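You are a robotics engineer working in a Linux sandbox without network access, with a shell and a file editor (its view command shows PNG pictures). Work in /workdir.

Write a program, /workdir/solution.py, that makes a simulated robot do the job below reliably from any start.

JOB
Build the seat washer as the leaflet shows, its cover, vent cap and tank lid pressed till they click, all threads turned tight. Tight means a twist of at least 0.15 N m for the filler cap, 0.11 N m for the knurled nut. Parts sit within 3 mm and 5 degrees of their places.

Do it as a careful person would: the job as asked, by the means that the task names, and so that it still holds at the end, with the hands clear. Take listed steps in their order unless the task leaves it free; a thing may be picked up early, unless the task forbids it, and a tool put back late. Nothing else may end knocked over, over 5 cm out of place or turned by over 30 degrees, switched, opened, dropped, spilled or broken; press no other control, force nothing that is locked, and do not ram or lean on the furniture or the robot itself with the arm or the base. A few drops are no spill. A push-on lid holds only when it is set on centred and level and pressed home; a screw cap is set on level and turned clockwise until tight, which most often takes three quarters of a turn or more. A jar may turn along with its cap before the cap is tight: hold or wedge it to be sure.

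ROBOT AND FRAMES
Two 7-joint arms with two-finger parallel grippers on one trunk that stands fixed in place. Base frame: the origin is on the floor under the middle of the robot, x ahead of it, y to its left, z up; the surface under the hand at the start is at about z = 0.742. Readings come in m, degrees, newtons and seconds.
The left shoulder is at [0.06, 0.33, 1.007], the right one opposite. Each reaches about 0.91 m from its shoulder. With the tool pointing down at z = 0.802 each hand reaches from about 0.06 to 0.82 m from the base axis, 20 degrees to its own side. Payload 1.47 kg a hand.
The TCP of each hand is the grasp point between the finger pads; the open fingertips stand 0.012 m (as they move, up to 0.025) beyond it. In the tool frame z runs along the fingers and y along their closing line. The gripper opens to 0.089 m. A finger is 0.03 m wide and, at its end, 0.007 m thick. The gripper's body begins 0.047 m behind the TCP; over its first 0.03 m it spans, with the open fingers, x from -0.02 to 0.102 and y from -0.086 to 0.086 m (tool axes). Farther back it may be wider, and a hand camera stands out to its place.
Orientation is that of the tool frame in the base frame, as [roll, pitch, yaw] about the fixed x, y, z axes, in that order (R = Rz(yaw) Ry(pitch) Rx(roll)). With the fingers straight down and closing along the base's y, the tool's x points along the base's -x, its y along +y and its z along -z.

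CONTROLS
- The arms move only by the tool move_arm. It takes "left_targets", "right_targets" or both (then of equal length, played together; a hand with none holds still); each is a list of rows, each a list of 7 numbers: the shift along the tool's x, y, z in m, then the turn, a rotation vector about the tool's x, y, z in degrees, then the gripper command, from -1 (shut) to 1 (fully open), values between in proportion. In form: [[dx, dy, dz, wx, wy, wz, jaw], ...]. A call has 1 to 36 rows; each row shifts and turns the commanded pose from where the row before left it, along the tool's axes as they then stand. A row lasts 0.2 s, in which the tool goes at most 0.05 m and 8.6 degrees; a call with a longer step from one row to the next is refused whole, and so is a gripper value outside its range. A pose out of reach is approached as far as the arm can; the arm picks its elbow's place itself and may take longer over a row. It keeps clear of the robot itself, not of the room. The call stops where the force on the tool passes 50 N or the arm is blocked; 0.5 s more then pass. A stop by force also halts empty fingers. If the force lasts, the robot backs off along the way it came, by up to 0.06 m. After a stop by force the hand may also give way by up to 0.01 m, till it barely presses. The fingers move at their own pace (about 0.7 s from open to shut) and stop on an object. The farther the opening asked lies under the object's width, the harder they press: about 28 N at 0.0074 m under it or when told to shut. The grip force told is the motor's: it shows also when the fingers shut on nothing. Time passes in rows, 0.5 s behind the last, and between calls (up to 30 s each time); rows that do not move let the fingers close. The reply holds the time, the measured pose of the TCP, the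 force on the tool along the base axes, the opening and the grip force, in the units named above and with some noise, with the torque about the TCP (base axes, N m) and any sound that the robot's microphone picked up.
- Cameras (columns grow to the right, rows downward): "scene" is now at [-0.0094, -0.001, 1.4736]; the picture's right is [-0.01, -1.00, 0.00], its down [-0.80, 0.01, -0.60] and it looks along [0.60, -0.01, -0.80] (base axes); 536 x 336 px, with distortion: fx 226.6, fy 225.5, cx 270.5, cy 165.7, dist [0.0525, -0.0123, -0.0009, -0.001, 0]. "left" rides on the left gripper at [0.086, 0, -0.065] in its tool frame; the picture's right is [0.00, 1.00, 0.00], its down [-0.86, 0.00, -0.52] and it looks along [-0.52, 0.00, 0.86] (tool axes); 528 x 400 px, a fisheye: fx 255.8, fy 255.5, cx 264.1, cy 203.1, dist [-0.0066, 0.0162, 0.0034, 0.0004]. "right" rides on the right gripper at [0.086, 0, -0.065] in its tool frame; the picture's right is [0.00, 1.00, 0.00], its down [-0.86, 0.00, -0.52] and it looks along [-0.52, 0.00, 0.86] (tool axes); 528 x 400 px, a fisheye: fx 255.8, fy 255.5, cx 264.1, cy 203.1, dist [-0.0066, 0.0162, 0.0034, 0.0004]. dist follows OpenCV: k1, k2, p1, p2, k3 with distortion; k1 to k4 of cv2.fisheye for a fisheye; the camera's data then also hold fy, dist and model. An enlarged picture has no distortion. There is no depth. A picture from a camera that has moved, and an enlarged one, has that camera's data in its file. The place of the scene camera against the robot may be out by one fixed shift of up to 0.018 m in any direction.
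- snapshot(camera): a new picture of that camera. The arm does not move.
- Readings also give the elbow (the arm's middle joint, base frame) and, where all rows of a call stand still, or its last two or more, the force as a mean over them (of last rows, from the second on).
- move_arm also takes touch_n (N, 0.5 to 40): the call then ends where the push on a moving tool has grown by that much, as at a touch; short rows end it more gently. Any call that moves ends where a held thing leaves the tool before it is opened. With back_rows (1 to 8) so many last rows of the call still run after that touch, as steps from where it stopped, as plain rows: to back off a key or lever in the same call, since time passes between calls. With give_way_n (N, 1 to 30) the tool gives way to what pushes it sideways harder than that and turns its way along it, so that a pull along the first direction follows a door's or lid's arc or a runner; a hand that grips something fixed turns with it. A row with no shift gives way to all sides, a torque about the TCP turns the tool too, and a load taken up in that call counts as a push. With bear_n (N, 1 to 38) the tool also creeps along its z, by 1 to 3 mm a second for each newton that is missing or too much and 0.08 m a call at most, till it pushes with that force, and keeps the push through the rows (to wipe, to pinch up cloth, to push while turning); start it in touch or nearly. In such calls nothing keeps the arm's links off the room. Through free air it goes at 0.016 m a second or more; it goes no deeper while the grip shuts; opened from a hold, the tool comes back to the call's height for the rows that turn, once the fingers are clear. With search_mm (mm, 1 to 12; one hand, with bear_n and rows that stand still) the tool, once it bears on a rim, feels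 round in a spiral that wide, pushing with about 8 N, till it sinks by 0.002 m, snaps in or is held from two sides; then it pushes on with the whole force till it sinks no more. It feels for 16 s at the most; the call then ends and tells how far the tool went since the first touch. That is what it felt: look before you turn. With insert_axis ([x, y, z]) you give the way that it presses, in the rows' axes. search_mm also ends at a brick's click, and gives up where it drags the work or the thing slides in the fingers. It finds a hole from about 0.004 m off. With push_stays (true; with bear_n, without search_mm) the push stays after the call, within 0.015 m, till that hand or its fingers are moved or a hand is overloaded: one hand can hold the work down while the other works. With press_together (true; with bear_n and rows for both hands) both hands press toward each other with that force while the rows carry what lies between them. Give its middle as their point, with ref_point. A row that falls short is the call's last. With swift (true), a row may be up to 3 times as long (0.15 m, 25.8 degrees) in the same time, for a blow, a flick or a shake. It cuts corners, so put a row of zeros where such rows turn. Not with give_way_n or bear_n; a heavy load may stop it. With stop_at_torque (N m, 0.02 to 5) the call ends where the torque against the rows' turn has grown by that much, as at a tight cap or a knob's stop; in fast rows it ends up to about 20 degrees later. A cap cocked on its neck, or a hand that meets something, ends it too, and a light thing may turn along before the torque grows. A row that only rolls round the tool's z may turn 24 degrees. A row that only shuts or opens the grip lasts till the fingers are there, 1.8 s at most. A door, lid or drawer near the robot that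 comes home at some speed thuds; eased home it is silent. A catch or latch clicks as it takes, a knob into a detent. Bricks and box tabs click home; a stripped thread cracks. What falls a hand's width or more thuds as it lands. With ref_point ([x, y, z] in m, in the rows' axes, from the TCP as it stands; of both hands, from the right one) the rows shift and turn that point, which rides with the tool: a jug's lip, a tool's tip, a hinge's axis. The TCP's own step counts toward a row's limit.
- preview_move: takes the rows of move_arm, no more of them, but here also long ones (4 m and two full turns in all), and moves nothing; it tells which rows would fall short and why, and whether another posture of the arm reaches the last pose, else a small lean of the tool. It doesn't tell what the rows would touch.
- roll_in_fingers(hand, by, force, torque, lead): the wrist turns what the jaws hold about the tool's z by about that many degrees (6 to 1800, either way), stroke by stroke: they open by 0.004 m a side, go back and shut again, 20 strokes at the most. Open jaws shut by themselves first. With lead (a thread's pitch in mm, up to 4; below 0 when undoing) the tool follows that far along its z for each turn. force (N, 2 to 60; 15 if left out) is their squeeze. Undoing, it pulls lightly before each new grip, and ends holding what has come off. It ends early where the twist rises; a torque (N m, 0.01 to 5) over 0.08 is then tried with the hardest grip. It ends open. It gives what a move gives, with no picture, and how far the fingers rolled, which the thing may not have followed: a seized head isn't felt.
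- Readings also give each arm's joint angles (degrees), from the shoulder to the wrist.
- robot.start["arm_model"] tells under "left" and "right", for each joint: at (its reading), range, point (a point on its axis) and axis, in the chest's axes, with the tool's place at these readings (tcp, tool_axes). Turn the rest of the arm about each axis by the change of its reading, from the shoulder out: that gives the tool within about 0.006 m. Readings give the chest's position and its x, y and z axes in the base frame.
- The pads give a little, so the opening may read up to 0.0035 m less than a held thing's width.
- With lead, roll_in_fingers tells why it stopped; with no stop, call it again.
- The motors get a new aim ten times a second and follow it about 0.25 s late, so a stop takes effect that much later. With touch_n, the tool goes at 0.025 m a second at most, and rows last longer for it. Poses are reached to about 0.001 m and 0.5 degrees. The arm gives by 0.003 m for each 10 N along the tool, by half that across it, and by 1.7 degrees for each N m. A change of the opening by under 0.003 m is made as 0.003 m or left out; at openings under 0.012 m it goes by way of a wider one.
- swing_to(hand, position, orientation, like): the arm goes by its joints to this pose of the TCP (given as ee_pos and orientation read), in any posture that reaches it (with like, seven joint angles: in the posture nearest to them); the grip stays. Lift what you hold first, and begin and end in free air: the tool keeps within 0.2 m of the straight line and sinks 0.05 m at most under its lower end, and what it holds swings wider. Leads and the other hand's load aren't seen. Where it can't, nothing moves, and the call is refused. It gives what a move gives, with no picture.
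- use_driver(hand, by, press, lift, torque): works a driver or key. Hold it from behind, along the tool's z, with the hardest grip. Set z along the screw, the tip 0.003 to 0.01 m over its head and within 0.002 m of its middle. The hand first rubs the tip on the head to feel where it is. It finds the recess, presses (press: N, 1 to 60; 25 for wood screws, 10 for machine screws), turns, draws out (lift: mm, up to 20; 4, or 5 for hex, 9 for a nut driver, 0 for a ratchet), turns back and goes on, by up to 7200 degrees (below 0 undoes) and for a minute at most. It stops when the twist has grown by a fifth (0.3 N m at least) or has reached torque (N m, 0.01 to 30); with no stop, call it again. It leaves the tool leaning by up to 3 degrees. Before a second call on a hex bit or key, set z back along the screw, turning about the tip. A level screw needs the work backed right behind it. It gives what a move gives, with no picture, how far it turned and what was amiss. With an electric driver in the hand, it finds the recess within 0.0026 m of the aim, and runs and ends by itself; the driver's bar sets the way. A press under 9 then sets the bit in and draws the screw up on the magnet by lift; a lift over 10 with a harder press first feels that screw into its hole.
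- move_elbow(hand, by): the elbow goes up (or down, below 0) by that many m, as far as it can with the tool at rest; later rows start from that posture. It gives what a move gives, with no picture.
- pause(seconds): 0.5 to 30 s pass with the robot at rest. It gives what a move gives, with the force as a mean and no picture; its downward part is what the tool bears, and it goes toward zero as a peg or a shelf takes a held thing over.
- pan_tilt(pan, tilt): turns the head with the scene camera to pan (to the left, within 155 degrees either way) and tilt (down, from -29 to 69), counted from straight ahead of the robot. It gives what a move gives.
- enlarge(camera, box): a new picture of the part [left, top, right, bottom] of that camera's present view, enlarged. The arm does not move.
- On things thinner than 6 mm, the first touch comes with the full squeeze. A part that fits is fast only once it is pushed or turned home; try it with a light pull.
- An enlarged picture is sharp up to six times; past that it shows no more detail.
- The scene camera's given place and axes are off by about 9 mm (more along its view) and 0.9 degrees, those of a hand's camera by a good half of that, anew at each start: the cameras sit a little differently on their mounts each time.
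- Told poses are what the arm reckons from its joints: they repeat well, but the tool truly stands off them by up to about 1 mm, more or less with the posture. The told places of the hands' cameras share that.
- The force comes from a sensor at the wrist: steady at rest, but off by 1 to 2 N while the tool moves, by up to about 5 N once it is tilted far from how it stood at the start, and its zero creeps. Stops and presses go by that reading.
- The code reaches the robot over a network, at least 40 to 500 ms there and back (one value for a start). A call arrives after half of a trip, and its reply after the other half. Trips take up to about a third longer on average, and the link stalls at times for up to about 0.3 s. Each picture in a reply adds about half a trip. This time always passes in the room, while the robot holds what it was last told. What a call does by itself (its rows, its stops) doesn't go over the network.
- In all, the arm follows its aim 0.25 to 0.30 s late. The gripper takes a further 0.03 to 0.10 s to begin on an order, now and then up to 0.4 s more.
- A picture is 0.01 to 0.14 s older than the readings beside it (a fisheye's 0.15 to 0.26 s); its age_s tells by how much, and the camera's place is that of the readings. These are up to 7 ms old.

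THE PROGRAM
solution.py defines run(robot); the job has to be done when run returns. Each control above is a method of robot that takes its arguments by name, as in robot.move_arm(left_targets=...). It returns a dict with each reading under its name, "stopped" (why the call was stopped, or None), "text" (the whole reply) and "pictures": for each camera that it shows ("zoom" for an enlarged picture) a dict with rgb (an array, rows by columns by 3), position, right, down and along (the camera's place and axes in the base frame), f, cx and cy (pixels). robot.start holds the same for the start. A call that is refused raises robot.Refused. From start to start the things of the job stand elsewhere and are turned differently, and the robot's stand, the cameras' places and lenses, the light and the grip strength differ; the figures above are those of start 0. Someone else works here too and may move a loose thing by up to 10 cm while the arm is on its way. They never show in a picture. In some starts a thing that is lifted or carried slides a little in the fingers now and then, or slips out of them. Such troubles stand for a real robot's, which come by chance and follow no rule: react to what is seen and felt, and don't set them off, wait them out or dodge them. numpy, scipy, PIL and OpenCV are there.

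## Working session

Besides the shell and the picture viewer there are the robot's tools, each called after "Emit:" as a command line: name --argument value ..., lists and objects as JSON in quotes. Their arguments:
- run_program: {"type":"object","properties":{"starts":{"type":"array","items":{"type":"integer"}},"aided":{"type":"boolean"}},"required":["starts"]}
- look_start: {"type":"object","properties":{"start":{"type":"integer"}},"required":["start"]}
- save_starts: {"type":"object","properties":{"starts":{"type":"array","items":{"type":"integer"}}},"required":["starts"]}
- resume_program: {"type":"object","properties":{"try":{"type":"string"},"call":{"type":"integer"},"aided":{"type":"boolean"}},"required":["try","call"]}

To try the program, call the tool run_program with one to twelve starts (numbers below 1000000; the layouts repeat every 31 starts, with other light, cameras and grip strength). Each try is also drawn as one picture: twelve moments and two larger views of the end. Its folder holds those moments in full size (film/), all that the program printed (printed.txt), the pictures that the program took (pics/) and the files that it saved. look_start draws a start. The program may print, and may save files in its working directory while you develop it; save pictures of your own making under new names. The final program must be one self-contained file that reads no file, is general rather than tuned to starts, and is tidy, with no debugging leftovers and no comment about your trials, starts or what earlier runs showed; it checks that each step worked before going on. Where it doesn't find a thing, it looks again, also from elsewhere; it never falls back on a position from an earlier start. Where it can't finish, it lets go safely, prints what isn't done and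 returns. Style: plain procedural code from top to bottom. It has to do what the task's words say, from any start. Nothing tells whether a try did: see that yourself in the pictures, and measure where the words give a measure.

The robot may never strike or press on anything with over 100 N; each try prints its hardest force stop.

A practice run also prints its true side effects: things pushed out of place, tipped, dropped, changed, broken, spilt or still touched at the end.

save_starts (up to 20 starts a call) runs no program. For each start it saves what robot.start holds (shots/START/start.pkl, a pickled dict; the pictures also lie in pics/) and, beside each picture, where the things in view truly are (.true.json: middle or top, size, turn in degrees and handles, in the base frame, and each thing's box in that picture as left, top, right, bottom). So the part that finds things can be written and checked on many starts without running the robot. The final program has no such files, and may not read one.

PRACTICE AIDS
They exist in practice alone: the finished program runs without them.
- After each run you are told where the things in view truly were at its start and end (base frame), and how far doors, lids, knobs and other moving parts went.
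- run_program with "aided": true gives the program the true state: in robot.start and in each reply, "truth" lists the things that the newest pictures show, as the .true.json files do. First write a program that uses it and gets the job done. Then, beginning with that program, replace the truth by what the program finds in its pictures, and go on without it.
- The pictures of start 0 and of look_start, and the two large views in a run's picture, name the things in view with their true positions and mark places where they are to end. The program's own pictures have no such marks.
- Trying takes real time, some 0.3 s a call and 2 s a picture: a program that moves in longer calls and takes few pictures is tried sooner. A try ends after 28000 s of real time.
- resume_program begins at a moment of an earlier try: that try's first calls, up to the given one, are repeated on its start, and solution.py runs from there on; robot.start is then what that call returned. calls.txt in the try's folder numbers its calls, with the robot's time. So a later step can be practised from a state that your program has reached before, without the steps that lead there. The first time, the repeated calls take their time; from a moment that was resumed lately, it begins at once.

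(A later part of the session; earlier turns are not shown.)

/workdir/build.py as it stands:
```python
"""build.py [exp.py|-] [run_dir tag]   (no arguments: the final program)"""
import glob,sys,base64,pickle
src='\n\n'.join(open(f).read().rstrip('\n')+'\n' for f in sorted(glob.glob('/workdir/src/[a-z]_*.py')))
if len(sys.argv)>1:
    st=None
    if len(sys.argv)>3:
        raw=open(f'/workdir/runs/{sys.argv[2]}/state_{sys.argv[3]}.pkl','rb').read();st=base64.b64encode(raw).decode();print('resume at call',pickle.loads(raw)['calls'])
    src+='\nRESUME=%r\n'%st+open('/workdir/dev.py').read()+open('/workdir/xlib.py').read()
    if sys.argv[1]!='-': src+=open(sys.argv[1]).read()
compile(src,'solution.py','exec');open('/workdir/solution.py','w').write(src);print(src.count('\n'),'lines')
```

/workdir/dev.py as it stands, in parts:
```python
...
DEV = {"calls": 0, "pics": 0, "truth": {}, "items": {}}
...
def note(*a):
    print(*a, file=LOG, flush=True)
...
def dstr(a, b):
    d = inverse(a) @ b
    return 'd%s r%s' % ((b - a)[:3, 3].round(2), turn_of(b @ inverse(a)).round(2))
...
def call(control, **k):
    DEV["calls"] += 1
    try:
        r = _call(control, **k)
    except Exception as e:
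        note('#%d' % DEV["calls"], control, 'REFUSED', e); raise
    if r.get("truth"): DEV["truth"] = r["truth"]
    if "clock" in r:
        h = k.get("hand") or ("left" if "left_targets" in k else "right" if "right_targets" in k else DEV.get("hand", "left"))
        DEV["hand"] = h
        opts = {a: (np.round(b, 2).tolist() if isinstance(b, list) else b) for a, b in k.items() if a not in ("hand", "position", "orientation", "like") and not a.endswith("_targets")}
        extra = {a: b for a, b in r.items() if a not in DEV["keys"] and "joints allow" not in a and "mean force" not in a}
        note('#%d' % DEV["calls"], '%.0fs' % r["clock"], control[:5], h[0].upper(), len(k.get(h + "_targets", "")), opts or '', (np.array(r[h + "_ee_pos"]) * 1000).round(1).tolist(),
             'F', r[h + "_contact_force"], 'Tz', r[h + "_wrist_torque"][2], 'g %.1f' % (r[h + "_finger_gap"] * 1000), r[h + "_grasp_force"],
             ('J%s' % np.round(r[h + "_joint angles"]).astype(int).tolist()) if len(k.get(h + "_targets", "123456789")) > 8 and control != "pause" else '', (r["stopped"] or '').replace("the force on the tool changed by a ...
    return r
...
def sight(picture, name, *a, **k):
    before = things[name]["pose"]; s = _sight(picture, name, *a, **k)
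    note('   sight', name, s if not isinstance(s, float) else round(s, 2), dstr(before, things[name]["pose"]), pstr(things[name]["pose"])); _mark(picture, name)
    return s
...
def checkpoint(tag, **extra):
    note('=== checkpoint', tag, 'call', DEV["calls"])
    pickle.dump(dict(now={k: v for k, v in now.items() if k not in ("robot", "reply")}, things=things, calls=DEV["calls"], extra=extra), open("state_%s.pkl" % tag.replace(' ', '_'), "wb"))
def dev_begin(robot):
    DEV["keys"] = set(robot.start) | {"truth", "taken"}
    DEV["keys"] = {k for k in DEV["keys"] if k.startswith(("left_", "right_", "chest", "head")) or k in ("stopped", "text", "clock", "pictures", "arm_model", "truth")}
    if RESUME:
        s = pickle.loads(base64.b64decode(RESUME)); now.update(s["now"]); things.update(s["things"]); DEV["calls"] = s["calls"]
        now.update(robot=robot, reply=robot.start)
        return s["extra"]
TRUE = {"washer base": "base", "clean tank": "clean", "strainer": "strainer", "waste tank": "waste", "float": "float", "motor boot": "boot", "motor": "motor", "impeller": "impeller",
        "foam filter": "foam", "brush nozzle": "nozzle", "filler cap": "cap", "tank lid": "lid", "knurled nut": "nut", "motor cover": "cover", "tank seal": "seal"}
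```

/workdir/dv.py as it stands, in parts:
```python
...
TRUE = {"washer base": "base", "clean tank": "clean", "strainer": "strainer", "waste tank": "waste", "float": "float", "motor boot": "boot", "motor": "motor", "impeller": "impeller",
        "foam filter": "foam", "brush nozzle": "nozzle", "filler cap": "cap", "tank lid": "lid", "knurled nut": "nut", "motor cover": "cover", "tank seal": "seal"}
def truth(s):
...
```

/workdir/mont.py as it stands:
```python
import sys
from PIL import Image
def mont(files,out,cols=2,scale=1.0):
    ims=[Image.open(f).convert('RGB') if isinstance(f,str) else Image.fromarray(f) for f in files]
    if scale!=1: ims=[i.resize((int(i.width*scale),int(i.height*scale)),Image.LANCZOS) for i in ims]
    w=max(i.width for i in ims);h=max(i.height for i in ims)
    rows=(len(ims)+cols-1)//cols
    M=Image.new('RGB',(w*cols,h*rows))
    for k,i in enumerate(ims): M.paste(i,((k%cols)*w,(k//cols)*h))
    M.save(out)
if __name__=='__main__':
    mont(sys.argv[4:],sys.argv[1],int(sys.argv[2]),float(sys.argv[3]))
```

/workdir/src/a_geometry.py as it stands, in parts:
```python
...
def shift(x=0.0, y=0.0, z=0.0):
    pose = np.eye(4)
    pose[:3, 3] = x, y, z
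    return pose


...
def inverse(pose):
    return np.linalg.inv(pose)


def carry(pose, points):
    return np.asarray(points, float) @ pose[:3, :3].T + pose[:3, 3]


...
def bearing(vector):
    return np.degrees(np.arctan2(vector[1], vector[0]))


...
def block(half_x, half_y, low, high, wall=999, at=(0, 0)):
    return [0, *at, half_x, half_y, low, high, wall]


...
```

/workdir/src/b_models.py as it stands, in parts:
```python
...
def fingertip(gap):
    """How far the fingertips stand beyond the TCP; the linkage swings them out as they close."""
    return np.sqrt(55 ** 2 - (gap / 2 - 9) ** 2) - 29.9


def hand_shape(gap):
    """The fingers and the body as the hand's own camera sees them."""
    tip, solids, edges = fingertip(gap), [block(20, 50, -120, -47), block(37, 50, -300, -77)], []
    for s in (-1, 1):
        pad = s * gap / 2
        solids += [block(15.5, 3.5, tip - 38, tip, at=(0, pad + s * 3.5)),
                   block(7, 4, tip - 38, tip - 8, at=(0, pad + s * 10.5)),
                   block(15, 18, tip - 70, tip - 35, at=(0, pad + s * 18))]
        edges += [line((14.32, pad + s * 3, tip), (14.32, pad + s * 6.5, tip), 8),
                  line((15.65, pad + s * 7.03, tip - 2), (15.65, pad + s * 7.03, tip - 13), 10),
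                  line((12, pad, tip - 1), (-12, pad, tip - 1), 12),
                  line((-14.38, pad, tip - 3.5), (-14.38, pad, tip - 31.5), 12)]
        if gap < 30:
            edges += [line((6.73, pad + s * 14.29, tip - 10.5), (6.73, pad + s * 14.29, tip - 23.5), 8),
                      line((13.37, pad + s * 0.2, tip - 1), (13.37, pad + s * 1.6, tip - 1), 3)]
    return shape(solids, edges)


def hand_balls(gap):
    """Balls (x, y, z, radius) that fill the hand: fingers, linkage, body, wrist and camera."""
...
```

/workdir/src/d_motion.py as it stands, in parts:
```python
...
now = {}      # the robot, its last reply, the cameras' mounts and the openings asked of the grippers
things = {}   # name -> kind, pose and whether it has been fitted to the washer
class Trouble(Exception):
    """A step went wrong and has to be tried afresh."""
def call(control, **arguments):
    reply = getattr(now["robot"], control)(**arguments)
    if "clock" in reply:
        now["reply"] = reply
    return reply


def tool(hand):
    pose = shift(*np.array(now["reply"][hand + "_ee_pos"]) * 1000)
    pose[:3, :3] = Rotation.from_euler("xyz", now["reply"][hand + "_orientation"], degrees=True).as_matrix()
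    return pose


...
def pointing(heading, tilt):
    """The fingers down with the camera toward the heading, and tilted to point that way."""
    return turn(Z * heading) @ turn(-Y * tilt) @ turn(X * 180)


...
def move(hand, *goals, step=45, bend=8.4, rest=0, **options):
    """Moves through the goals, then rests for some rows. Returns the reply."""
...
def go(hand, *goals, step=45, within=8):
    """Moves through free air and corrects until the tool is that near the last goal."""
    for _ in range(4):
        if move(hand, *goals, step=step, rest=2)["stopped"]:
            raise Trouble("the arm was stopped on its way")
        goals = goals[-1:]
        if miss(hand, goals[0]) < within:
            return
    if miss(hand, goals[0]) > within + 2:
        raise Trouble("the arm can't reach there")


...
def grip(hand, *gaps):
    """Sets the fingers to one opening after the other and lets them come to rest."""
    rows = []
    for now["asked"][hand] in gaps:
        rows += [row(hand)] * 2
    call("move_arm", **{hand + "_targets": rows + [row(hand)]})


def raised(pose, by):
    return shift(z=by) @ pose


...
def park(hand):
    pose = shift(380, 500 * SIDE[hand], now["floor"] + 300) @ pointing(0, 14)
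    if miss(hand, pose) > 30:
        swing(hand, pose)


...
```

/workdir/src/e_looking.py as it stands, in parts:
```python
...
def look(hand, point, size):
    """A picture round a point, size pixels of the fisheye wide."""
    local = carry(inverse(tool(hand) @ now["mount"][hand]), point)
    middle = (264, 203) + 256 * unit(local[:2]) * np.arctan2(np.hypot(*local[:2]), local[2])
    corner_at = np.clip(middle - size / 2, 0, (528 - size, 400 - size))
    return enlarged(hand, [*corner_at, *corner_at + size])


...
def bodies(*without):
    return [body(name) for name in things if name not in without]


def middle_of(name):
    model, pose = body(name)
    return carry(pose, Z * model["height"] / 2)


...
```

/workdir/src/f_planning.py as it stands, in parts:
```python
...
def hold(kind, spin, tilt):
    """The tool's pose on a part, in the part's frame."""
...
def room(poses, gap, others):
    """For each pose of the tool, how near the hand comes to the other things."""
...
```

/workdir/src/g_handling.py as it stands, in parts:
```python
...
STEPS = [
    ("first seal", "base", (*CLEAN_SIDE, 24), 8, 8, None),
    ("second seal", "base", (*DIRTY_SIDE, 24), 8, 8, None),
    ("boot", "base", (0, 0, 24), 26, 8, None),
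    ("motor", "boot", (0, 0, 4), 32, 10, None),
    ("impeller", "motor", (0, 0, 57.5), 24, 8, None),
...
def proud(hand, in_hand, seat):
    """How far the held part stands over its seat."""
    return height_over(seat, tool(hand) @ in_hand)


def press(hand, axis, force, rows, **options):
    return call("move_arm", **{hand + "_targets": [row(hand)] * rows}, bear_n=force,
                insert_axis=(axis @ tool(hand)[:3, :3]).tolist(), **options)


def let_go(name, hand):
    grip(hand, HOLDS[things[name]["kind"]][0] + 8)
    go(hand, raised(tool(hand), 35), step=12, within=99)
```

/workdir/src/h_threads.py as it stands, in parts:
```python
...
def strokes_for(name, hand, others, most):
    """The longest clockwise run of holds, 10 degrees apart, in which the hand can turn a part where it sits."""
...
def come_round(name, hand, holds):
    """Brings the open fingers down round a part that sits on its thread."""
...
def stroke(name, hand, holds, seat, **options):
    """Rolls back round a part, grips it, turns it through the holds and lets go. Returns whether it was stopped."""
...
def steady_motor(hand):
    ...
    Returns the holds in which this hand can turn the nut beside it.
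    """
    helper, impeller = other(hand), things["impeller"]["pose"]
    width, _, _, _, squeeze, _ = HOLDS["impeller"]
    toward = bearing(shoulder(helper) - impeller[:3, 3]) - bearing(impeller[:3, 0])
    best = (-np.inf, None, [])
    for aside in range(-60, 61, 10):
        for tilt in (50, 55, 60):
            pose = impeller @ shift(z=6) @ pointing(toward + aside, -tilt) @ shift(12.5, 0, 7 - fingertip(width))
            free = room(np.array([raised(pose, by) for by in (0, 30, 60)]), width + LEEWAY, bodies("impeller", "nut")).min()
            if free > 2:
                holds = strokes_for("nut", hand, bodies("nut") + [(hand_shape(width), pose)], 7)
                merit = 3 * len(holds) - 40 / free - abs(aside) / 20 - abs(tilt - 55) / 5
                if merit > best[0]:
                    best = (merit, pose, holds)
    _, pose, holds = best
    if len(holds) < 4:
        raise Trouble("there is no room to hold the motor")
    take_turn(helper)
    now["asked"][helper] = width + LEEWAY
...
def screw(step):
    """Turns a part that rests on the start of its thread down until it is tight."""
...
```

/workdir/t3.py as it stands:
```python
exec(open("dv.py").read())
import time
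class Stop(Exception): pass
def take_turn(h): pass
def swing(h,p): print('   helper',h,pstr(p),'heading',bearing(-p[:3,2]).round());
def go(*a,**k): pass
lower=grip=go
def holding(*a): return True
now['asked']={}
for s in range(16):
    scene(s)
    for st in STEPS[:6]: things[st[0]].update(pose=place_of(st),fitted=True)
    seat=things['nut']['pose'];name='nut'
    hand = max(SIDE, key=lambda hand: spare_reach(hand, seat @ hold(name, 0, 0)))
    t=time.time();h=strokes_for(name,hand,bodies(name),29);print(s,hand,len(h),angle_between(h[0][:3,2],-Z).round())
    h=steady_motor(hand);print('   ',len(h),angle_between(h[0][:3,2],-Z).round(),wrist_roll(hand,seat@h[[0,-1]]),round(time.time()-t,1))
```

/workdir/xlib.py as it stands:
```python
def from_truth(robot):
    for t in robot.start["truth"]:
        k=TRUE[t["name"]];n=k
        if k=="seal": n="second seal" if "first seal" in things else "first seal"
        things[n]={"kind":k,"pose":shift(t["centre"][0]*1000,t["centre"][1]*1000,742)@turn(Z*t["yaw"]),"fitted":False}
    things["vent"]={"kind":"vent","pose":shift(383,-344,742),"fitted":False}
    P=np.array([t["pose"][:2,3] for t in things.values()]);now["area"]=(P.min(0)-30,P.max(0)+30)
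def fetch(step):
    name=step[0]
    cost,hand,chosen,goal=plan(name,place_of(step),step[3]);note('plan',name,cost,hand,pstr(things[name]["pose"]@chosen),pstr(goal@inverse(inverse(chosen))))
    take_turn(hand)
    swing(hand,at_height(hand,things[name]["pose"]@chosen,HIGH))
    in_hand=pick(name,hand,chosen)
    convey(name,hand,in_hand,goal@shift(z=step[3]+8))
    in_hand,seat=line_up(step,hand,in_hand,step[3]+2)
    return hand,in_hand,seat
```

```bash
cd /workdir; sed -i 's/"tank seal": "seal"}/"tank seal": "seal", "vent cap": "vent"}/' dv.py dev.py; cat > t4.py <<'E'
exec(open("dv.py").read())
now['floor']=0
imp=shift(z=86);nut=shift(z=98)
H=imp@shift(z=6)@pointing(180,-55)@shift(x=12.5,z=7-fingertip(46.8))
print(H.round(2))
T=np.array([nut@hold('nut',s,0) for s in range(0,181,10)])
print(room(T,29.6,[(hand_shape(46.8),H)]).round())
b=hand_balls(46.8);A=carry(H,b[:,:3]);c=hand_balls(29.6);B=carry(T[9],c[:,:3])
D=np.linalg.norm(A[:,None]-B[None],axis=2)-b[:,3][:,None]-c[:,3][None]
for k in np.argsort(D.ravel())[:5]:
    i,j=np.unravel_index(k,D.shape);print(D[i,j].round(1),b[i],c[j],A[i],B[j])
E
python3 t4.py
```

```text
[[ -0.57   0.     0.82 -20.42]
 [  0.     1.     0.     0.  ]
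 [ -0.82   0.    -0.57  91.04]
 [  0.     0.     0.     1.  ]]
[ 2.  2.  3.  4.  4.  3.  1.  2.  4.  5.  4.  2.  1.  3.  4. -2. -6. -8. -9.]
-4.0 [-41.   0. -88.  19.] [ -7.   -44.8  -37.21  12.  ] [-68.99  -0.   175.1 ] [-44.8   -7.   165.28]
-4.0 [-41.   0. -88.  19.] [  7.   -44.8  -37.21  12.  ] [-68.99  -0.   175.1 ] [-44.8    7.   165.28]
2.7 [-41.   0. -88.  19.] [ -6. -36. -62.  15.] [-68.99  -0.   175.1 ] [-36.    -6.   190.07]
2.7 [-41.   0. -88.  19.] [  6. -36. -62.  15.] [-68.99  -0.   175.1 ] [-36.     6.   190.07]
8.2 [-12.5   26.9   -2.82   3.5 ] [ 12.5  -18.3   21.29   3.5 ] [-15.56  26.9  102.9 ] [-18.3   12.5  106.78]
```

```bash
cd /workdir; python3 - <<'E'
def sub(f,a,b):
    s=open(f).read();assert a in s,(f,a);open(f,'w').write(s.replace(a,b))
sub('src/b_models.py','''    tip, solids, edges = fingertip(gap), [block(20, 50, -120, -47), block(37, 50, -300, -77)], []
''','''    tip, edges = fingertip(gap), []
    solids = [block(20, 50, -120, -47), block(37, 50, -300, -77), block(13, 18, -110, -73, at=(-41, 0))]
''')
E
python3 t4.py | sed -n 5p; python3 t3.py
```

```text
[  2.   2.   3.   4.   4.   3.   1.  -1.  -2.  -2.  -2.  -1.   1.   3.   4.  -2.  -7. -14. -13.]
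0 right 29 0.0
   helper left [ 569.79  -60.58 1002.54] tilt 125.0 yaw 142.5 heading 143.0
    7 0.0 [-10. -70.] 1.0
1 right 29 0.0
   helper left [ 685.36  -34.71 1002.54] tilt 125.0 yaw 149.7 heading 150.0
    7 0.0 [  0. -60.] 1.2
2 right 29 0.0
   helper left [ 628.41  -78.09 1002.54] tilt 125.0 yaw 144.3 heading 144.0
    7 0.0 [-10. -70.] 0.8
3 right 29 0.0
   helper left [ 705.48 -138.99 1002.54] tilt 125.0 yaw 144.0 heading 144.0
    7 0.0 [ -0. -60.] 1.2
4 right 29 0.0
   helper left [ 627.74  -29.08 1002.54] tilt 125.0 yaw 147.7 heading 148.0
    7 0.0 [-10. -70.] 1.2
5 right 29 0.0
   helper left [ 674.65 -166.54 1002.54] tilt 125.0 yaw 130.8 heading 131.0
    7 0.0 [-10. -70.] 0.8
6 left 29 0.0
   helper right [ 663.1    60.03 1002.54] tilt 125.0 yaw -136.8 heading -137.0
    7 0.0 [70. 10.] 0.9
7 right 29 0.0
   helper left [ 695.79  -76.01 1002.54] tilt 125.0 yaw 147.4 heading 147.0
    7 0.0 [  0. -60.] 1.0
8 right 29 0.0
   helper left [ 596.39 -122.82 1002.54] tilt 125.0 yaw 139.8 heading 140.0
    7 0.0 [-10. -70.] 1.0
9 left 29 0.0
   helper right [ 662.59   56.34 1002.54] tilt 125.0 yaw -178.2 heading -178.0
    7 0.0 [ 30. -30.] 0.9
10 right 29 0.0
   helper left [ 562.88  -61.45 1002.54] tilt 125.0 yaw 142.1 heading 142.0
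    7 0.0 [-10. -70.] 0.6
11 left 29 0.0
   helper right [ 630.58   19.34 1002.54] tilt 125.0 yaw -148.5 heading -149.0
    7 0.0 [70. 10.] 1.2
12 right 29 0.0
   helper left [ 649.91  -55.82 1002.54] tilt 125.0 yaw 146.8 heading 147.0
    7 0.0 [  0. -60.] 0.7
13 right 29 0.0
   helper left [ 677.96  -78.73 1002.54] tilt 125.0 yaw 146.5 heading 147.0
    7 0.0 [  0. -60.] 1.0
14 left 29 0.0
   helper right [ 616.09   46.55 1002.54] tilt 125.0 yaw -145.9 heading -146.0
    7 0.0 [70. 10.] 1.1
15 left 29 0.0
   helper right [ 599.62   83.3  1002.54] tilt 125.0 yaw 176.3 heading 176.0
    7 0.0 [ 30. -30.] 0.6
```

```bash
cd /workdir; sed -i 's/\[(hand_shape(width), pose)\], 7)/[(hand_shape(width), pose)], 6)/' src/h_threads.py; cat >> xlib.py <<'E'
def tr(hand,*names):
    call('snapshot',camera=hand)
    for t in DEV['truth']:
        if TRUE.get(t['name']) in names: note('    TRUE',t['name'],t['centre'],t['foot_top_z'],'yaw',t['yaw'],'tilt',t['tilt'])
E
cat > x2.py <<'E'
PUSH={"cover":(42,104),"vent":(30,22),"lid":(22,9.3)}
def run(robot):
    e=dev_begin(robot);hand,in_hand,seat=e['hand'],e['in_hand'],e['seat']
    if not e.get('first'):
        things['nut']['pose']=seat@shift(z=proud(hand,in_hand,seat));grip(hand,30)
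        hand=screw(STEPS[5]);tr(hand,'nut','motor')
    for step in STEPS[e.get('first',6):]:
        name=step[0]
        checkpoint(name+' begin',hand=hand,in_hand=in_hand,seat=seat,first=STEPS.index(step))
        hand,in_hand,seat=fetch(step)
        checkpoint(name+' over',hand=hand,in_hand=in_hand,seat=seat)
        move(hand,seat@shift(z=-6)@inverse(in_hand),step=2,touch_n=4);note('proud',proud(hand,in_hand,seat),dstr(seat,tool(hand)@in_hand))
        r=press(hand,-seat[:3,2],min(step[4],10),8);note('proud',proud(hand,in_hand,seat),dstr(seat,tool(hand)@in_hand));tr(hand,name)
        things[name].update(pose=seat@shift(z=proud(hand,in_hand,seat)),fitted=True)
        checkpoint(name+' in',hand=hand,in_hand=in_hand,seat=seat)
        if name=='cap':
            grip(hand,50);holds=strokes_for(name,hand,bodies(name),10);come_round(name,hand,holds)
            for k in range(14):
                s=stroke(name,hand,holds,seat,bend=4,stop_at_torque=.2);tr(hand,'cap','clean')
                if s: break
        let_go(name,hand)
        if name in PUSH:
            gap,top=PUSH[name];now['asked'][hand]=gap
            on=things[name]['pose']@shift(z=top)@pointing(bearing((inverse(things[name]['pose'])@tool(hand))[:3,0]),0)@shift(z=-fingertip(gap))
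            go(hand,raised(on,8),within=1);move(hand,raised(on,-6),step=2,touch_n=4)
            for F in (12,20,28,36):
                r=press(hand,-Z,F,6);note('pushed',F,(tool(hand)-on)[:3,3],[l for l in r['text'].split('\n') if 'sound' in l or 'click' in l])
                if 'click' in r['text']: break
            go(hand,raised(tool(hand),35),step=12,within=99)
        tr(hand,name)
        sight(look(hand,middle_of(name),280),name,1.4,(1,1,3,2,2,1))
        note('rel',name,(inverse(things[step[1]]['pose'])@things[name]['pose'])[:3,3])
    park(hand);call('snapshot',camera='scene')
E
python3 build.py x2.py 014_start0 nut_in
```

```text
resume at call 121
1093 lines
```

Emit:
resume_program --try "014_start0" --call 121 --aided true

```text
start 0: the program crashed; ended at 436 s after 97 calls; force stops 0; side effects: none; picture: runs/023_start0/film.png
truly, at the start (base frame, m): washer base middle [0.586, -0.073, 0.766], turned -87.0 degrees; tank seal middle [0.382, -0.011, 0.746], turned -57.0 degrees; tank seal middle [0.521, 0.136, 0.746], turned -7.0 degrees; clean tank middle [0.648, 0.149, 0.799], turned 78.0 degrees; strainer middle [0.7, 0.02, 0.753], turned -45.0 degrees; waste tank middle [0.664, -0.361, 0.79], turned 71.0 degrees; float middle [0.462, -0.286, 0.751], turned -85.0 degrees; motor boot middle [0.453, 0.106, 0.76], turned 82.0 degrees; motor middle [0.463, -0.093, 0.782], turned 117.0 degrees; impeller middle [0.462, 0.031, 0.748], turned 106.0 degrees; foam filter middle [0.396, -0.238, 0.751], turned -7.0 degrees; brush nozzle middle [0.39, -0.122, 0.786], turned 82.0 degrees; filler cap middle [0.594, 0.249, 0.754], turned -25.0 degrees; tank lid middle [0.54, -0.373, 0.756], turned -117.0 degrees; knurled nut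 middle [0.415, 0.21, 0.748], turned 31.0 degrees; motor cover middle [0.458, -0.165, 0.794], turned -95.0 degrees
truly, at the end (base frame, m): washer base middle [0.586, -0.073, 0.766], turned -87.0 degrees; tank seal middle [0.58, 0.021, 0.77], turned -60.0 degrees; tank seal middle [0.591, -0.167, 0.77], turned -19.0 degrees; clean tank middle [0.648, 0.149, 0.799], turned 78.0 degrees; strainer middle [0.7, 0.02, 0.753], turned -45.0 degrees; waste tank middle [0.664, -0.361, 0.79], turned 71.0 degrees; float middle [0.462, -0.286, 0.751], turned -85.0 degrees; motor boot middle [0.586, -0.073, 0.784], turned 15.0 degrees; motor middle [0.587, -0.073, 0.811], turned 98.0 degrees; impeller middle [0.587, -0.072, 0.834], turned 129.0 degrees; foam filter middle [0.396, -0.238, 0.751], turned -7.0 degrees; brush nozzle middle [0.39, -0.122, 0.786], turned 82.0 degrees; filler cap middle [0.594, 0.249, 0.754], turned -25.0 degrees; tank lid middle [0.54, -0.373, 0.756], turned -117.0 degrees; motor cover middle [0.586, -0.073, 0.818], turned -56.0 degrees; vent cap middle [0.381, -0.343, 0.753], turned -64.0 degrees
Traceback (most recent call last):
  File "solution.py", line 1089, in run
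    go(hand,raised(tool(hand),35),step=12,within=99)
    ~~^^^^^^^^^^^^^^^^^^^^^^^^^^^^^^^^^^^^^^^^^^^^^^
  File "solution.py", line 508, in go
    raise Trouble("the arm was stopped on its way")
<run_path>.Trouble: the arm was stopped on its way
```

```bash
cd /workdir; cut -c1-260 runs/023_start0/log.txt | sed -n '30,200p'
```

```text
#151 285s move_ R 16 {'swift': True} [586.8, -74.2, 870.4] F [-0.6, -0.2, 0.3] Tz 0.01 g 20.4 28.1 J[49, 31, -28, 96, 16, 58, 130]  
#152 286s move_ R 3  [587.0, -74.2, 871.4] F [0.4, 0.0, 0.1] Tz 0.0 g 29.7 0.0   
#153 290s move_ R 17 {'swift': True} [586.9, -74.0, 869.4] F [0.6, -0.1, 0.3] Tz 0.0 g 29.7 0.0 J[10, 29, 20, 96, -11, 56, -133]  
#154 292s move_ R 3  [587.0, -74.1, 870.5] F [0.6, -0.1, 0.3] Tz 0.0 g 29.7 0.0   
#155 294s move_ R 3  [587.0, -74.1, 870.3] F [0.4, 0.0, 0.2] Tz 0.0 g 21.6 28.1   
#156 297s move_ R 16 {'swift': True} [587.5, -73.4, 869.3] F [-1.1, -0.2, 0.9] Tz 0.0 g 20.4 28.5 J[50, 31, -29, 96, 17, 58, 129]  
#157 299s move_ R 3  [587.9, -73.7, 868.4] F [0.7, 0.2, 0.3] Tz 0.0 g 29.7 0.1   
#158 303s move_ R 17 {'swift': True} [586.7, -73.2, 870.2] F [0.5, -0.1, 0.4] Tz 0.0 g 29.7 0.0 J[10, 28, 19, 97, -11, 56, -133]  
#159 305s move_ R 3  [587.6, -74.3, 869.2] F [0.4, 0.0, 0.7] Tz 0.0 g 29.7 0.0   
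#160 306s move_ R 3  [587.6, -74.3, 869.3] F [0.4, 0.3, 0.4] Tz 0.0 g 21.6 27.3   
#161 311s move_ R 16 {'swift': True} [587.5, -73.7, 869.0] F [0.6, 0.0, 0.6] Tz 0.0 g 21.3 28.1 J[49, 30, -28, 96, 16, 57, 130]  
#162 313s move_ R 3  [587.8, -74.1, 869.4] F [0.6, 0.2, 0.4] Tz 0.01 g 30.0 0.0   
#163 318s move_ R 17 {'swift': True} [587.2, -73.8, 869.5] F [0.6, 0.3, 0.3] Tz 0.01 g 30.5 0.1 J[10, 29, 19, 96, -10, 56, -133]  
#164 319s move_ R 3  [587.2, -73.8, 869.6] F [0.5, 0.4, 0.2] Tz 0.01 g 30.5 0.0   
#165 321s move_ R 3  [587.2, -73.8, 869.6] F [0.8, 0.2, 0.2] Tz 0.01 g 21.6 27.9   
#166 325s move_ R 16 {'swift': True} [587.3, -73.3, 869.2] F [0.3, 0.0, 0.1] Tz 0.0 g 21.6 27.6 J[49, 31, -28, 96, 17, 58, 130]  
#167 326s move_ R 3  [587.3, -73.3, 869.2] F [0.4, -0.3, 0.1] Tz 0.0 g 29.7 0.1   
#168 328s move_ R 3  [587.3, -73.3, 869.2] F [0.4, -0.3, 0.1] Tz 0.0 g 29.7 0.2   
#169 330s move_ R 5  [586.9, -73.3, 904.3] F [0.3, -0.1, 0.5] Tz 0.0 g 29.7 0.1   
#170 332s move_ R 4  [587.4, -72.8, 992.2] F [0.6, 0.0, 0.5] Tz 0.0 g 29.7 0.0   
#171 337s swing R 0  [379.8, -499.7, 1042.1] F [0.7, 0.1, 0.4] Tz 0.0 g 29.7 0.1 J[-64, -37, 25, 137, 26, 68, -50]  
#172 342s swing L 0  [571.5, -60.5, 1002.8] F [0.2, 0.3, 0.8] Tz -0.04 g 88.8 0.1 J[26, 13, 20, 121, 48, -12, 135]  
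#173 343s move_ L 5  [571.8, -59.8, 869.1] F [0.2, 0.3, 0.9] Tz -0.04 g 60.8 0.1   
#174 345s move_ L 3  [572.8, -61.0, 867.9] F [0.0, 0.5, 0.6] Tz -0.05 g 60.8 0.0   
#175 346s move_ L 3  [571.8, -60.0, 868.9] F [0.1, 0.3, 0.7] Tz -0.03 g 60.8 0.1   
#176 349s move_ L 10 {'touch_n': 5} [571.9, -60.8, 833.3] F [0.0, 0.3, 0.9] Tz -0.02 g 60.8 0.1 J[6, 44, 41, 123, 24, -39, 140]  
#177 351s move_ L 5  [572.0, -60.6, 833.4] F [-0.1, 0.3, 0.8] Tz 0.01 g 45.9 21.6   
#178 354s swing R 0  [592.3, -77.4, 992.4] F [0.5, 0.0, 0.6] Tz 0.01 g 29.7 0.0 J[19, 32, 2, 68, 12, 89, -127]  
#179 356s move_ R 5  [592.7, -77.7, 897.4] F [0.4, 0.0, 0.1] Tz 0.02 g 29.7 0.1   
#180 358s move_ R 8 {'touch_n': 5} [592.8, -77.8, 872.3] F [0.5, -0.1, 0.3] Tz 0.01 g 29.7 0.1   
#181 360s move_ R 3 {'swift': True} [592.9, -76.8, 872.5] F [0.5, -0.2, 0.2] Tz 0.01 g 29.7 0.1   
#182 362s move_ R 3  [591.9, -77.0, 869.9] F [0.7, -0.1, 0.1] Tz 0.02 g 29.7 0.1   
#183 363s move_ R 3  [593.0, -77.3, 872.7] F [0.5, 0.0, 0.0] Tz 0.02 g 29.7 0.2   
#184 365s move_ R 3  [592.8, -77.6, 872.8] F [-0.2, -1.1, 0.6] Tz 0.01 g 21.3 28.0   
#185 368s move_ R 15 {'stop_at_torque': 0.15} [590.1, -80.1, 872.6] F [1.0, -0.9, 0.1] Tz -0.08 g 20.4 27.7 J[20, 29, 0, 93, 18, 61, -108] stopped in row 10 (right hand): the torque grew by the amount asked {'stopped in row 10 (right hand)': 'the torque grew b
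#186 370s move_ R 3  [590.2, -80.1, 872.7] F [0.9, -0.3, 0.2] Tz 0.03 g 29.7 0.1   
#187 371s move_ R 3  [590.2, -80.1, 872.7] F [0.8, -0.4, 0.1] Tz 0.02 g 29.7 0.1   
#188 373s move_ R 5  [590.5, -80.2, 907.5] F [0.6, -0.3, 0.1] Tz 0.01 g 29.7 0.1   
#189 375s move_ R 4  [590.6, -80.0, 992.2] F [0.7, -0.2, 0.1] Tz 0.03 g 29.7 0.1   
#190 377s swing R 0  [380.0, -500.4, 1041.8] F [0.4, -0.1, 0.1] Tz 0.0 g 29.7 0.1 J[-64, -37, 25, 137, 26, 68, -51]  
#191 379s move_ L 3  [572.0, -60.4, 833.5] F [0.0, 0.2, 0.8] Tz -0.01 g 54.9 0.0   
#192 381s move_ L 5  [571.0, -60.9, 868.3] F [0.1, 0.3, 0.6] Tz -0.04 g 54.9 0.0   
    TRUE motor [0.586, -0.073, 0.811] [0.771, 0.852] yaw 98.0 tilt 0
    TRUE knurled nut [0.586, -0.073, 0.846] [0.84, 0.853] yaw 6.0 tilt 0
=== checkpoint cover begin call 193
plan cover 7.706367206813899 right [ 458.   -165.    837.33] tilt 180.0 yaw -5.0 [585.97 -74.09 860.31] tilt 179.9 yaw 33.2
#194 383s move_ L 5  [571.5, -60.6, 992.7] F [0.0, 0.2, 0.4] Tz -0.01 g 54.9 0.1   
#195 388s swing L 0  [379.8, 499.9, 1042.0] F [-0.4, -0.2, 0.1] Tz 0.0 g 54.9 0.1 J[-64, -37, 24, 137, 26, 68, -50]  
#196 390s swing R 0  [457.6, -164.7, 991.4] F [0.6, 0.0, 0.6] Tz 0.01 g 29.7 0.1 J[21, -8, 2, 122, 0, 66, 27]  
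#197 392s move_ R 5  [457.7, -165.3, 870.6] F [0.5, -0.2, 0.2] Tz 0.0 g 72.0 0.0   
#198 picture right
   sight cover 0.75 d[ 0.73 -0.74 -0.98] r[ 0.09 -0.14 -0.  ] [ 458.73 -165.74  741.02] tilt 0.2 yaw -95.0
#199 394s move_ R 3  [458.5, -166.7, 869.5] F [0.5, 0.0, 0.5] Tz 0.0 g 72.0 0.1   
#200 397s move_ R 9 {'touch_n': 5} [459.3, -165.4, 836.6] F [0.5, -0.1, 0.3] Tz 0.0 g 72.0 0.1 J[20, 4, 2, 136, 0, 40, 27]  
#201 399s move_ R 5  [459.1, -165.5, 836.9] F [0.5, -0.2, 0.1] Tz 0.0 g 58.0 27.5   
#202 401s move_ R 4  [459.0, -165.4, 862.2] F [0.7, -0.2, -0.3] Tz 0.0 g 58.0 27.5   
#203 404s move_ R 11  [586.5, -74.0, 954.4] F [0.3, -0.1, -0.5] Tz 0.0 g 58.0 27.6 J[21, 23, 6, 89, -2, 68, -6]  
#204 picture right
   sight base 0.76 d[ 0.28  0.06 -0.31] r[-0.02  0.02  0.07] [586.46 -73.92 740.66] tilt 0.1 yaw -86.7
   held cover 0.81 d[ 0.08  0.9  -0.13] r[-0.57 -0.    0.01]
#205 406s move_ R 3  [586.8, -73.7, 948.9] F [0.6, -0.3, -0.4] Tz 0.0 g 58.0 27.2   
=== checkpoint cover over call 205
#206 414s move_ R 36 {'touch_n': 4} [586.4, -73.1, 876.3] F [0.4, -0.2, -0.5] Tz 0.01 g 58.0 27.4 J[21, 27, 6, 95, -3, 58, -6]  
#207 417s move_ R 12 {'touch_n': 4} [586.3, -73.7, 862.3] F [1.0, -0.5, 0.6] Tz 0.0 g 58.0 27.6 J[21, 28, 6, 96, -3, 56, -5] stopped in row 10 (right hand): TOUCH {'stopped in row 10 (right hand)': "the force on the tool changed by as much as was asked; the co
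proud 1.896261366873432 d[-0.5  -0.29  1.9 ] r[-0.22  0.05 -0.1 ]
#208 419s move_ R 8 {'bear_n': 10, 'insert_axis': [0.0, 0.01, 1.0]} [587.2, -72.6, 861.9] F [-1.9, -2.4, 10.6] Tz 0.0 g 58.0 27.2   
proud 1.49321735504941 d[0.54 0.9  1.49] r[-0.16 -0.04 -0.1 ]
    TRUE motor cover [0.586, -0.072, 0.819] [0.767, 0.871] yaw -57.0 tilt 0
=== checkpoint cover in call 209
#210 421s move_ R 3  [587.3, -72.6, 862.2] F [0.6, -0.1, 0.3] Tz 0.0 g 66.1 0.1   
#211 423s move_ R 5  [586.0, -73.1, 890.5] F [0.6, -0.2, 0.4] Tz 0.0 g 66.1 0.1   
#212 424s move_ R 3  [586.3, -73.7, 901.9] F [0.3, 0.0, 0.4] Tz 0.0 g 42.0 0.1   
#213 426s move_ R 7 {'touch_n': 4} [586.6, -74.0, 895.4] F [0.4, -0.2, 1.0] Tz 0.0 g 42.0 0.2  stopped in row 5 (right hand): TOUCH {'stopped in row 5 (right hand)': "the force on the tool changed by as much as was asked; the commanded pose now lies on the row
#214 428s move_ R 6 {'bear_n': 12, 'insert_axis': [0.0, 0.0, 1.0]} [587.8, -73.2, 895.2] F [-1.2, -1.3, 12.4] Tz 0.01 g 42.8 2.5   
pushed 12 [1.55 0.81 1.27] []
#215 430s move_ R 6 {'bear_n': 20, 'insert_axis': [-0.01, -0.0, 1.0]} [587.3, -73.8, 893.7] F [-7.1, -4.2, 21.0] Tz 0.0 g 44.0 4.3   {'heard': 'snap'}
pushed 20 [ 1.05  0.21 -0.23] []
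#216 432s move_ R 6 {'bear_n': 28, 'insert_axis': [-0.01, 0.0, 1.0]} [587.3, -73.6, 893.6] F [-11.2, -6.0, 28.8] Tz 0.0 g 44.0 6.8   
pushed 28 [ 1.05  0.41 -0.33] []
#217 434s move_ R 6 {'bear_n': 36, 'insert_axis': [-0.01, -0.0, 1.0]} [587.4, -73.5, 893.3] F [-14.6, -7.5, 35.8] Tz 0.01 g 45.1 10.1   
pushed 36 [ 1.15  0.51 -0.63] []
#218 436s move_ R 5  [586.4, -74.0, 904.2] F [0.4, -0.1, 0.5] Tz 0.0 g 41.7 0.1  stopped in row 5 (right hand): the held thing left the tool {'stopped in row 5 (right hand)': 'the held thing left the tool; the commanded pose is now the measured one'}
```

```bash
cd /workdir; python3 - <<'E'
def sub(f,a,b):
    s=open(f).read();assert a in s,(f,a);open(f,'w').write(s.replace(a,b))
sub('src/d_motion.py','''        if move(hand, *goals, step=step, rest=2)["stopped"]:
            raise Trouble("the arm was stopped on its way")
''','''        stopped = move(hand, *goals, step=step, rest=2)["stopped"]
        if stopped and "left the tool" not in stopped:
            raise Trouble("the arm was stopped on its way")
''')
sub('src/h_threads.py','impeller @ shift(z=6) @','impeller @ shift(z=4) @')
sub('build.py',"st=base64.b64encode(raw).decode();","d=pickle.loads(raw);d['calls']=int(sys.argv[4]) if len(sys.argv)>4 else d['calls'];raw=pickle.dumps(d);st=base64.b64encode(raw).decode();")
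sub('dev.py','''if a not in DEV["keys"] and "joints allow" not in a''','''if a not in DEV["keys"] and "joints allow" not in a and not a.startswith("stopped")''')
sub('x2.py','''    if not e.get('first'):
        things['nut']['pose']=seat@shift(z=proud(hand,in_hand,seat));grip(hand,30)
        hand=screw(STEPS[5]);tr(hand,'nut','motor')
    for step in STEPS[e.get('first',6):]:''','''    if not e.get('first'):
        things['cover']['pose']=seat;go(hand,raised(tool(hand),30))
    for step in STEPS[e.get('first',7):]:''')
sub('x2.py',"if 'click' in r['text']: break","if r.get('heard'): break")
sub('x2.py',"step=2,touch_n=4);note('proud'","step=3,touch_n=4);note('proud'")
E
python3 build.py x2.py 023_start0 cover_in 218
```

```text
resume at call 218
1093 lines
```

Emit:
resume_program --try "023_start0" --call 218 --aided true

```text
start 0: the program crashed; ended at 607 s after 100 calls; force stops 0; side effects: sw fill cap is still touched; picture: runs/024_start0/film.png
truly, at the start (base frame, m): washer base middle [0.586, -0.073, 0.766], turned -87.0 degrees; tank seal middle [0.382, -0.011, 0.746], turned -57.0 degrees; tank seal middle [0.521, 0.136, 0.746], turned -7.0 degrees; clean tank middle [0.648, 0.149, 0.799], turned 78.0 degrees; strainer middle [0.7, 0.02, 0.753], turned -45.0 degrees; waste tank middle [0.664, -0.361, 0.79], turned 71.0 degrees; float middle [0.462, -0.286, 0.751], turned -85.0 degrees; motor boot middle [0.453, 0.106, 0.76], turned 82.0 degrees; motor middle [0.463, -0.093, 0.782], turned 117.0 degrees; impeller middle [0.462, 0.031, 0.748], turned 106.0 degrees; foam filter middle [0.396, -0.238, 0.751], turned -7.0 degrees; brush nozzle middle [0.39, -0.122, 0.786], turned 82.0 degrees; filler cap middle [0.594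, 0.249, 0.754], turned -25.0 degrees; tank lid middle [0.54, -0.373, 0.756], turned -117.0 degrees; knurled nut middle [0.415, 0.21, 0.748], turned 31.0 degrees; motor cover middle [0.458, -0.165, 0.794], turned -95.0 degrees
truly, at the end (base frame, m): washer base middle [0.586, -0.073, 0.766], turned -87.0 degrees; tank seal middle [0.591, -0.167, 0.77], turned -19.0 degrees; clean tank middle [0.581, 0.02, 0.832], turned 93.0 degrees; strainer middle [0.581, 0.021, 0.885], turned -56.0 degrees; waste tank middle [0.664, -0.361, 0.79], turned 71.0 degrees; float middle [0.462, -0.286, 0.751], turned -85.0 degrees; brush nozzle middle [0.39, -0.122, 0.786], turned 82.0 degrees; filler cap middle [0.582, 0.021, 0.915], turned -42.0 degrees; tank lid middle [0.54, -0.373, 0.756], turned -117.0 degrees; motor cover middle [0.586, -0.073, 0.818], turned -56.0 degrees; vent cap middle [0.586, -0.073, 0.874], turned -75.0 degrees; dip tube middle [0.45, -0.5, 0.814], turned -90.0 degrees; trigger head middle [0.538, -0.5, 0.783], turned 0.0 degrees; seat washer leaflet middle [0.889, -0.024, 0.873], turned -93.0 degrees; roller handle middle [0.66, -0.5, 0.826], turned -90.0 degrees; caddy middle [0.535, -0.665, 0.766], turned -90.0 degrees
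Traceback (most recent call last):
  File "solution.py", line 1070, in run
    hand,in_hand,seat=fetch(step)
                      ~~~~~^^^^^^
  File "solution.py", line 1056, in fetch
    in_hand,seat=line_up(step,hand,in_hand,step[3]+2)
                 ~~~~~~~^^^^^^^^^^^^^^^^^^^^^^^^^^^^^
  File "solution.py", line 835, in line_up
    raise Trouble("the base isn't where it was")
<run_path>.Trouble: the base isn't where it was
```

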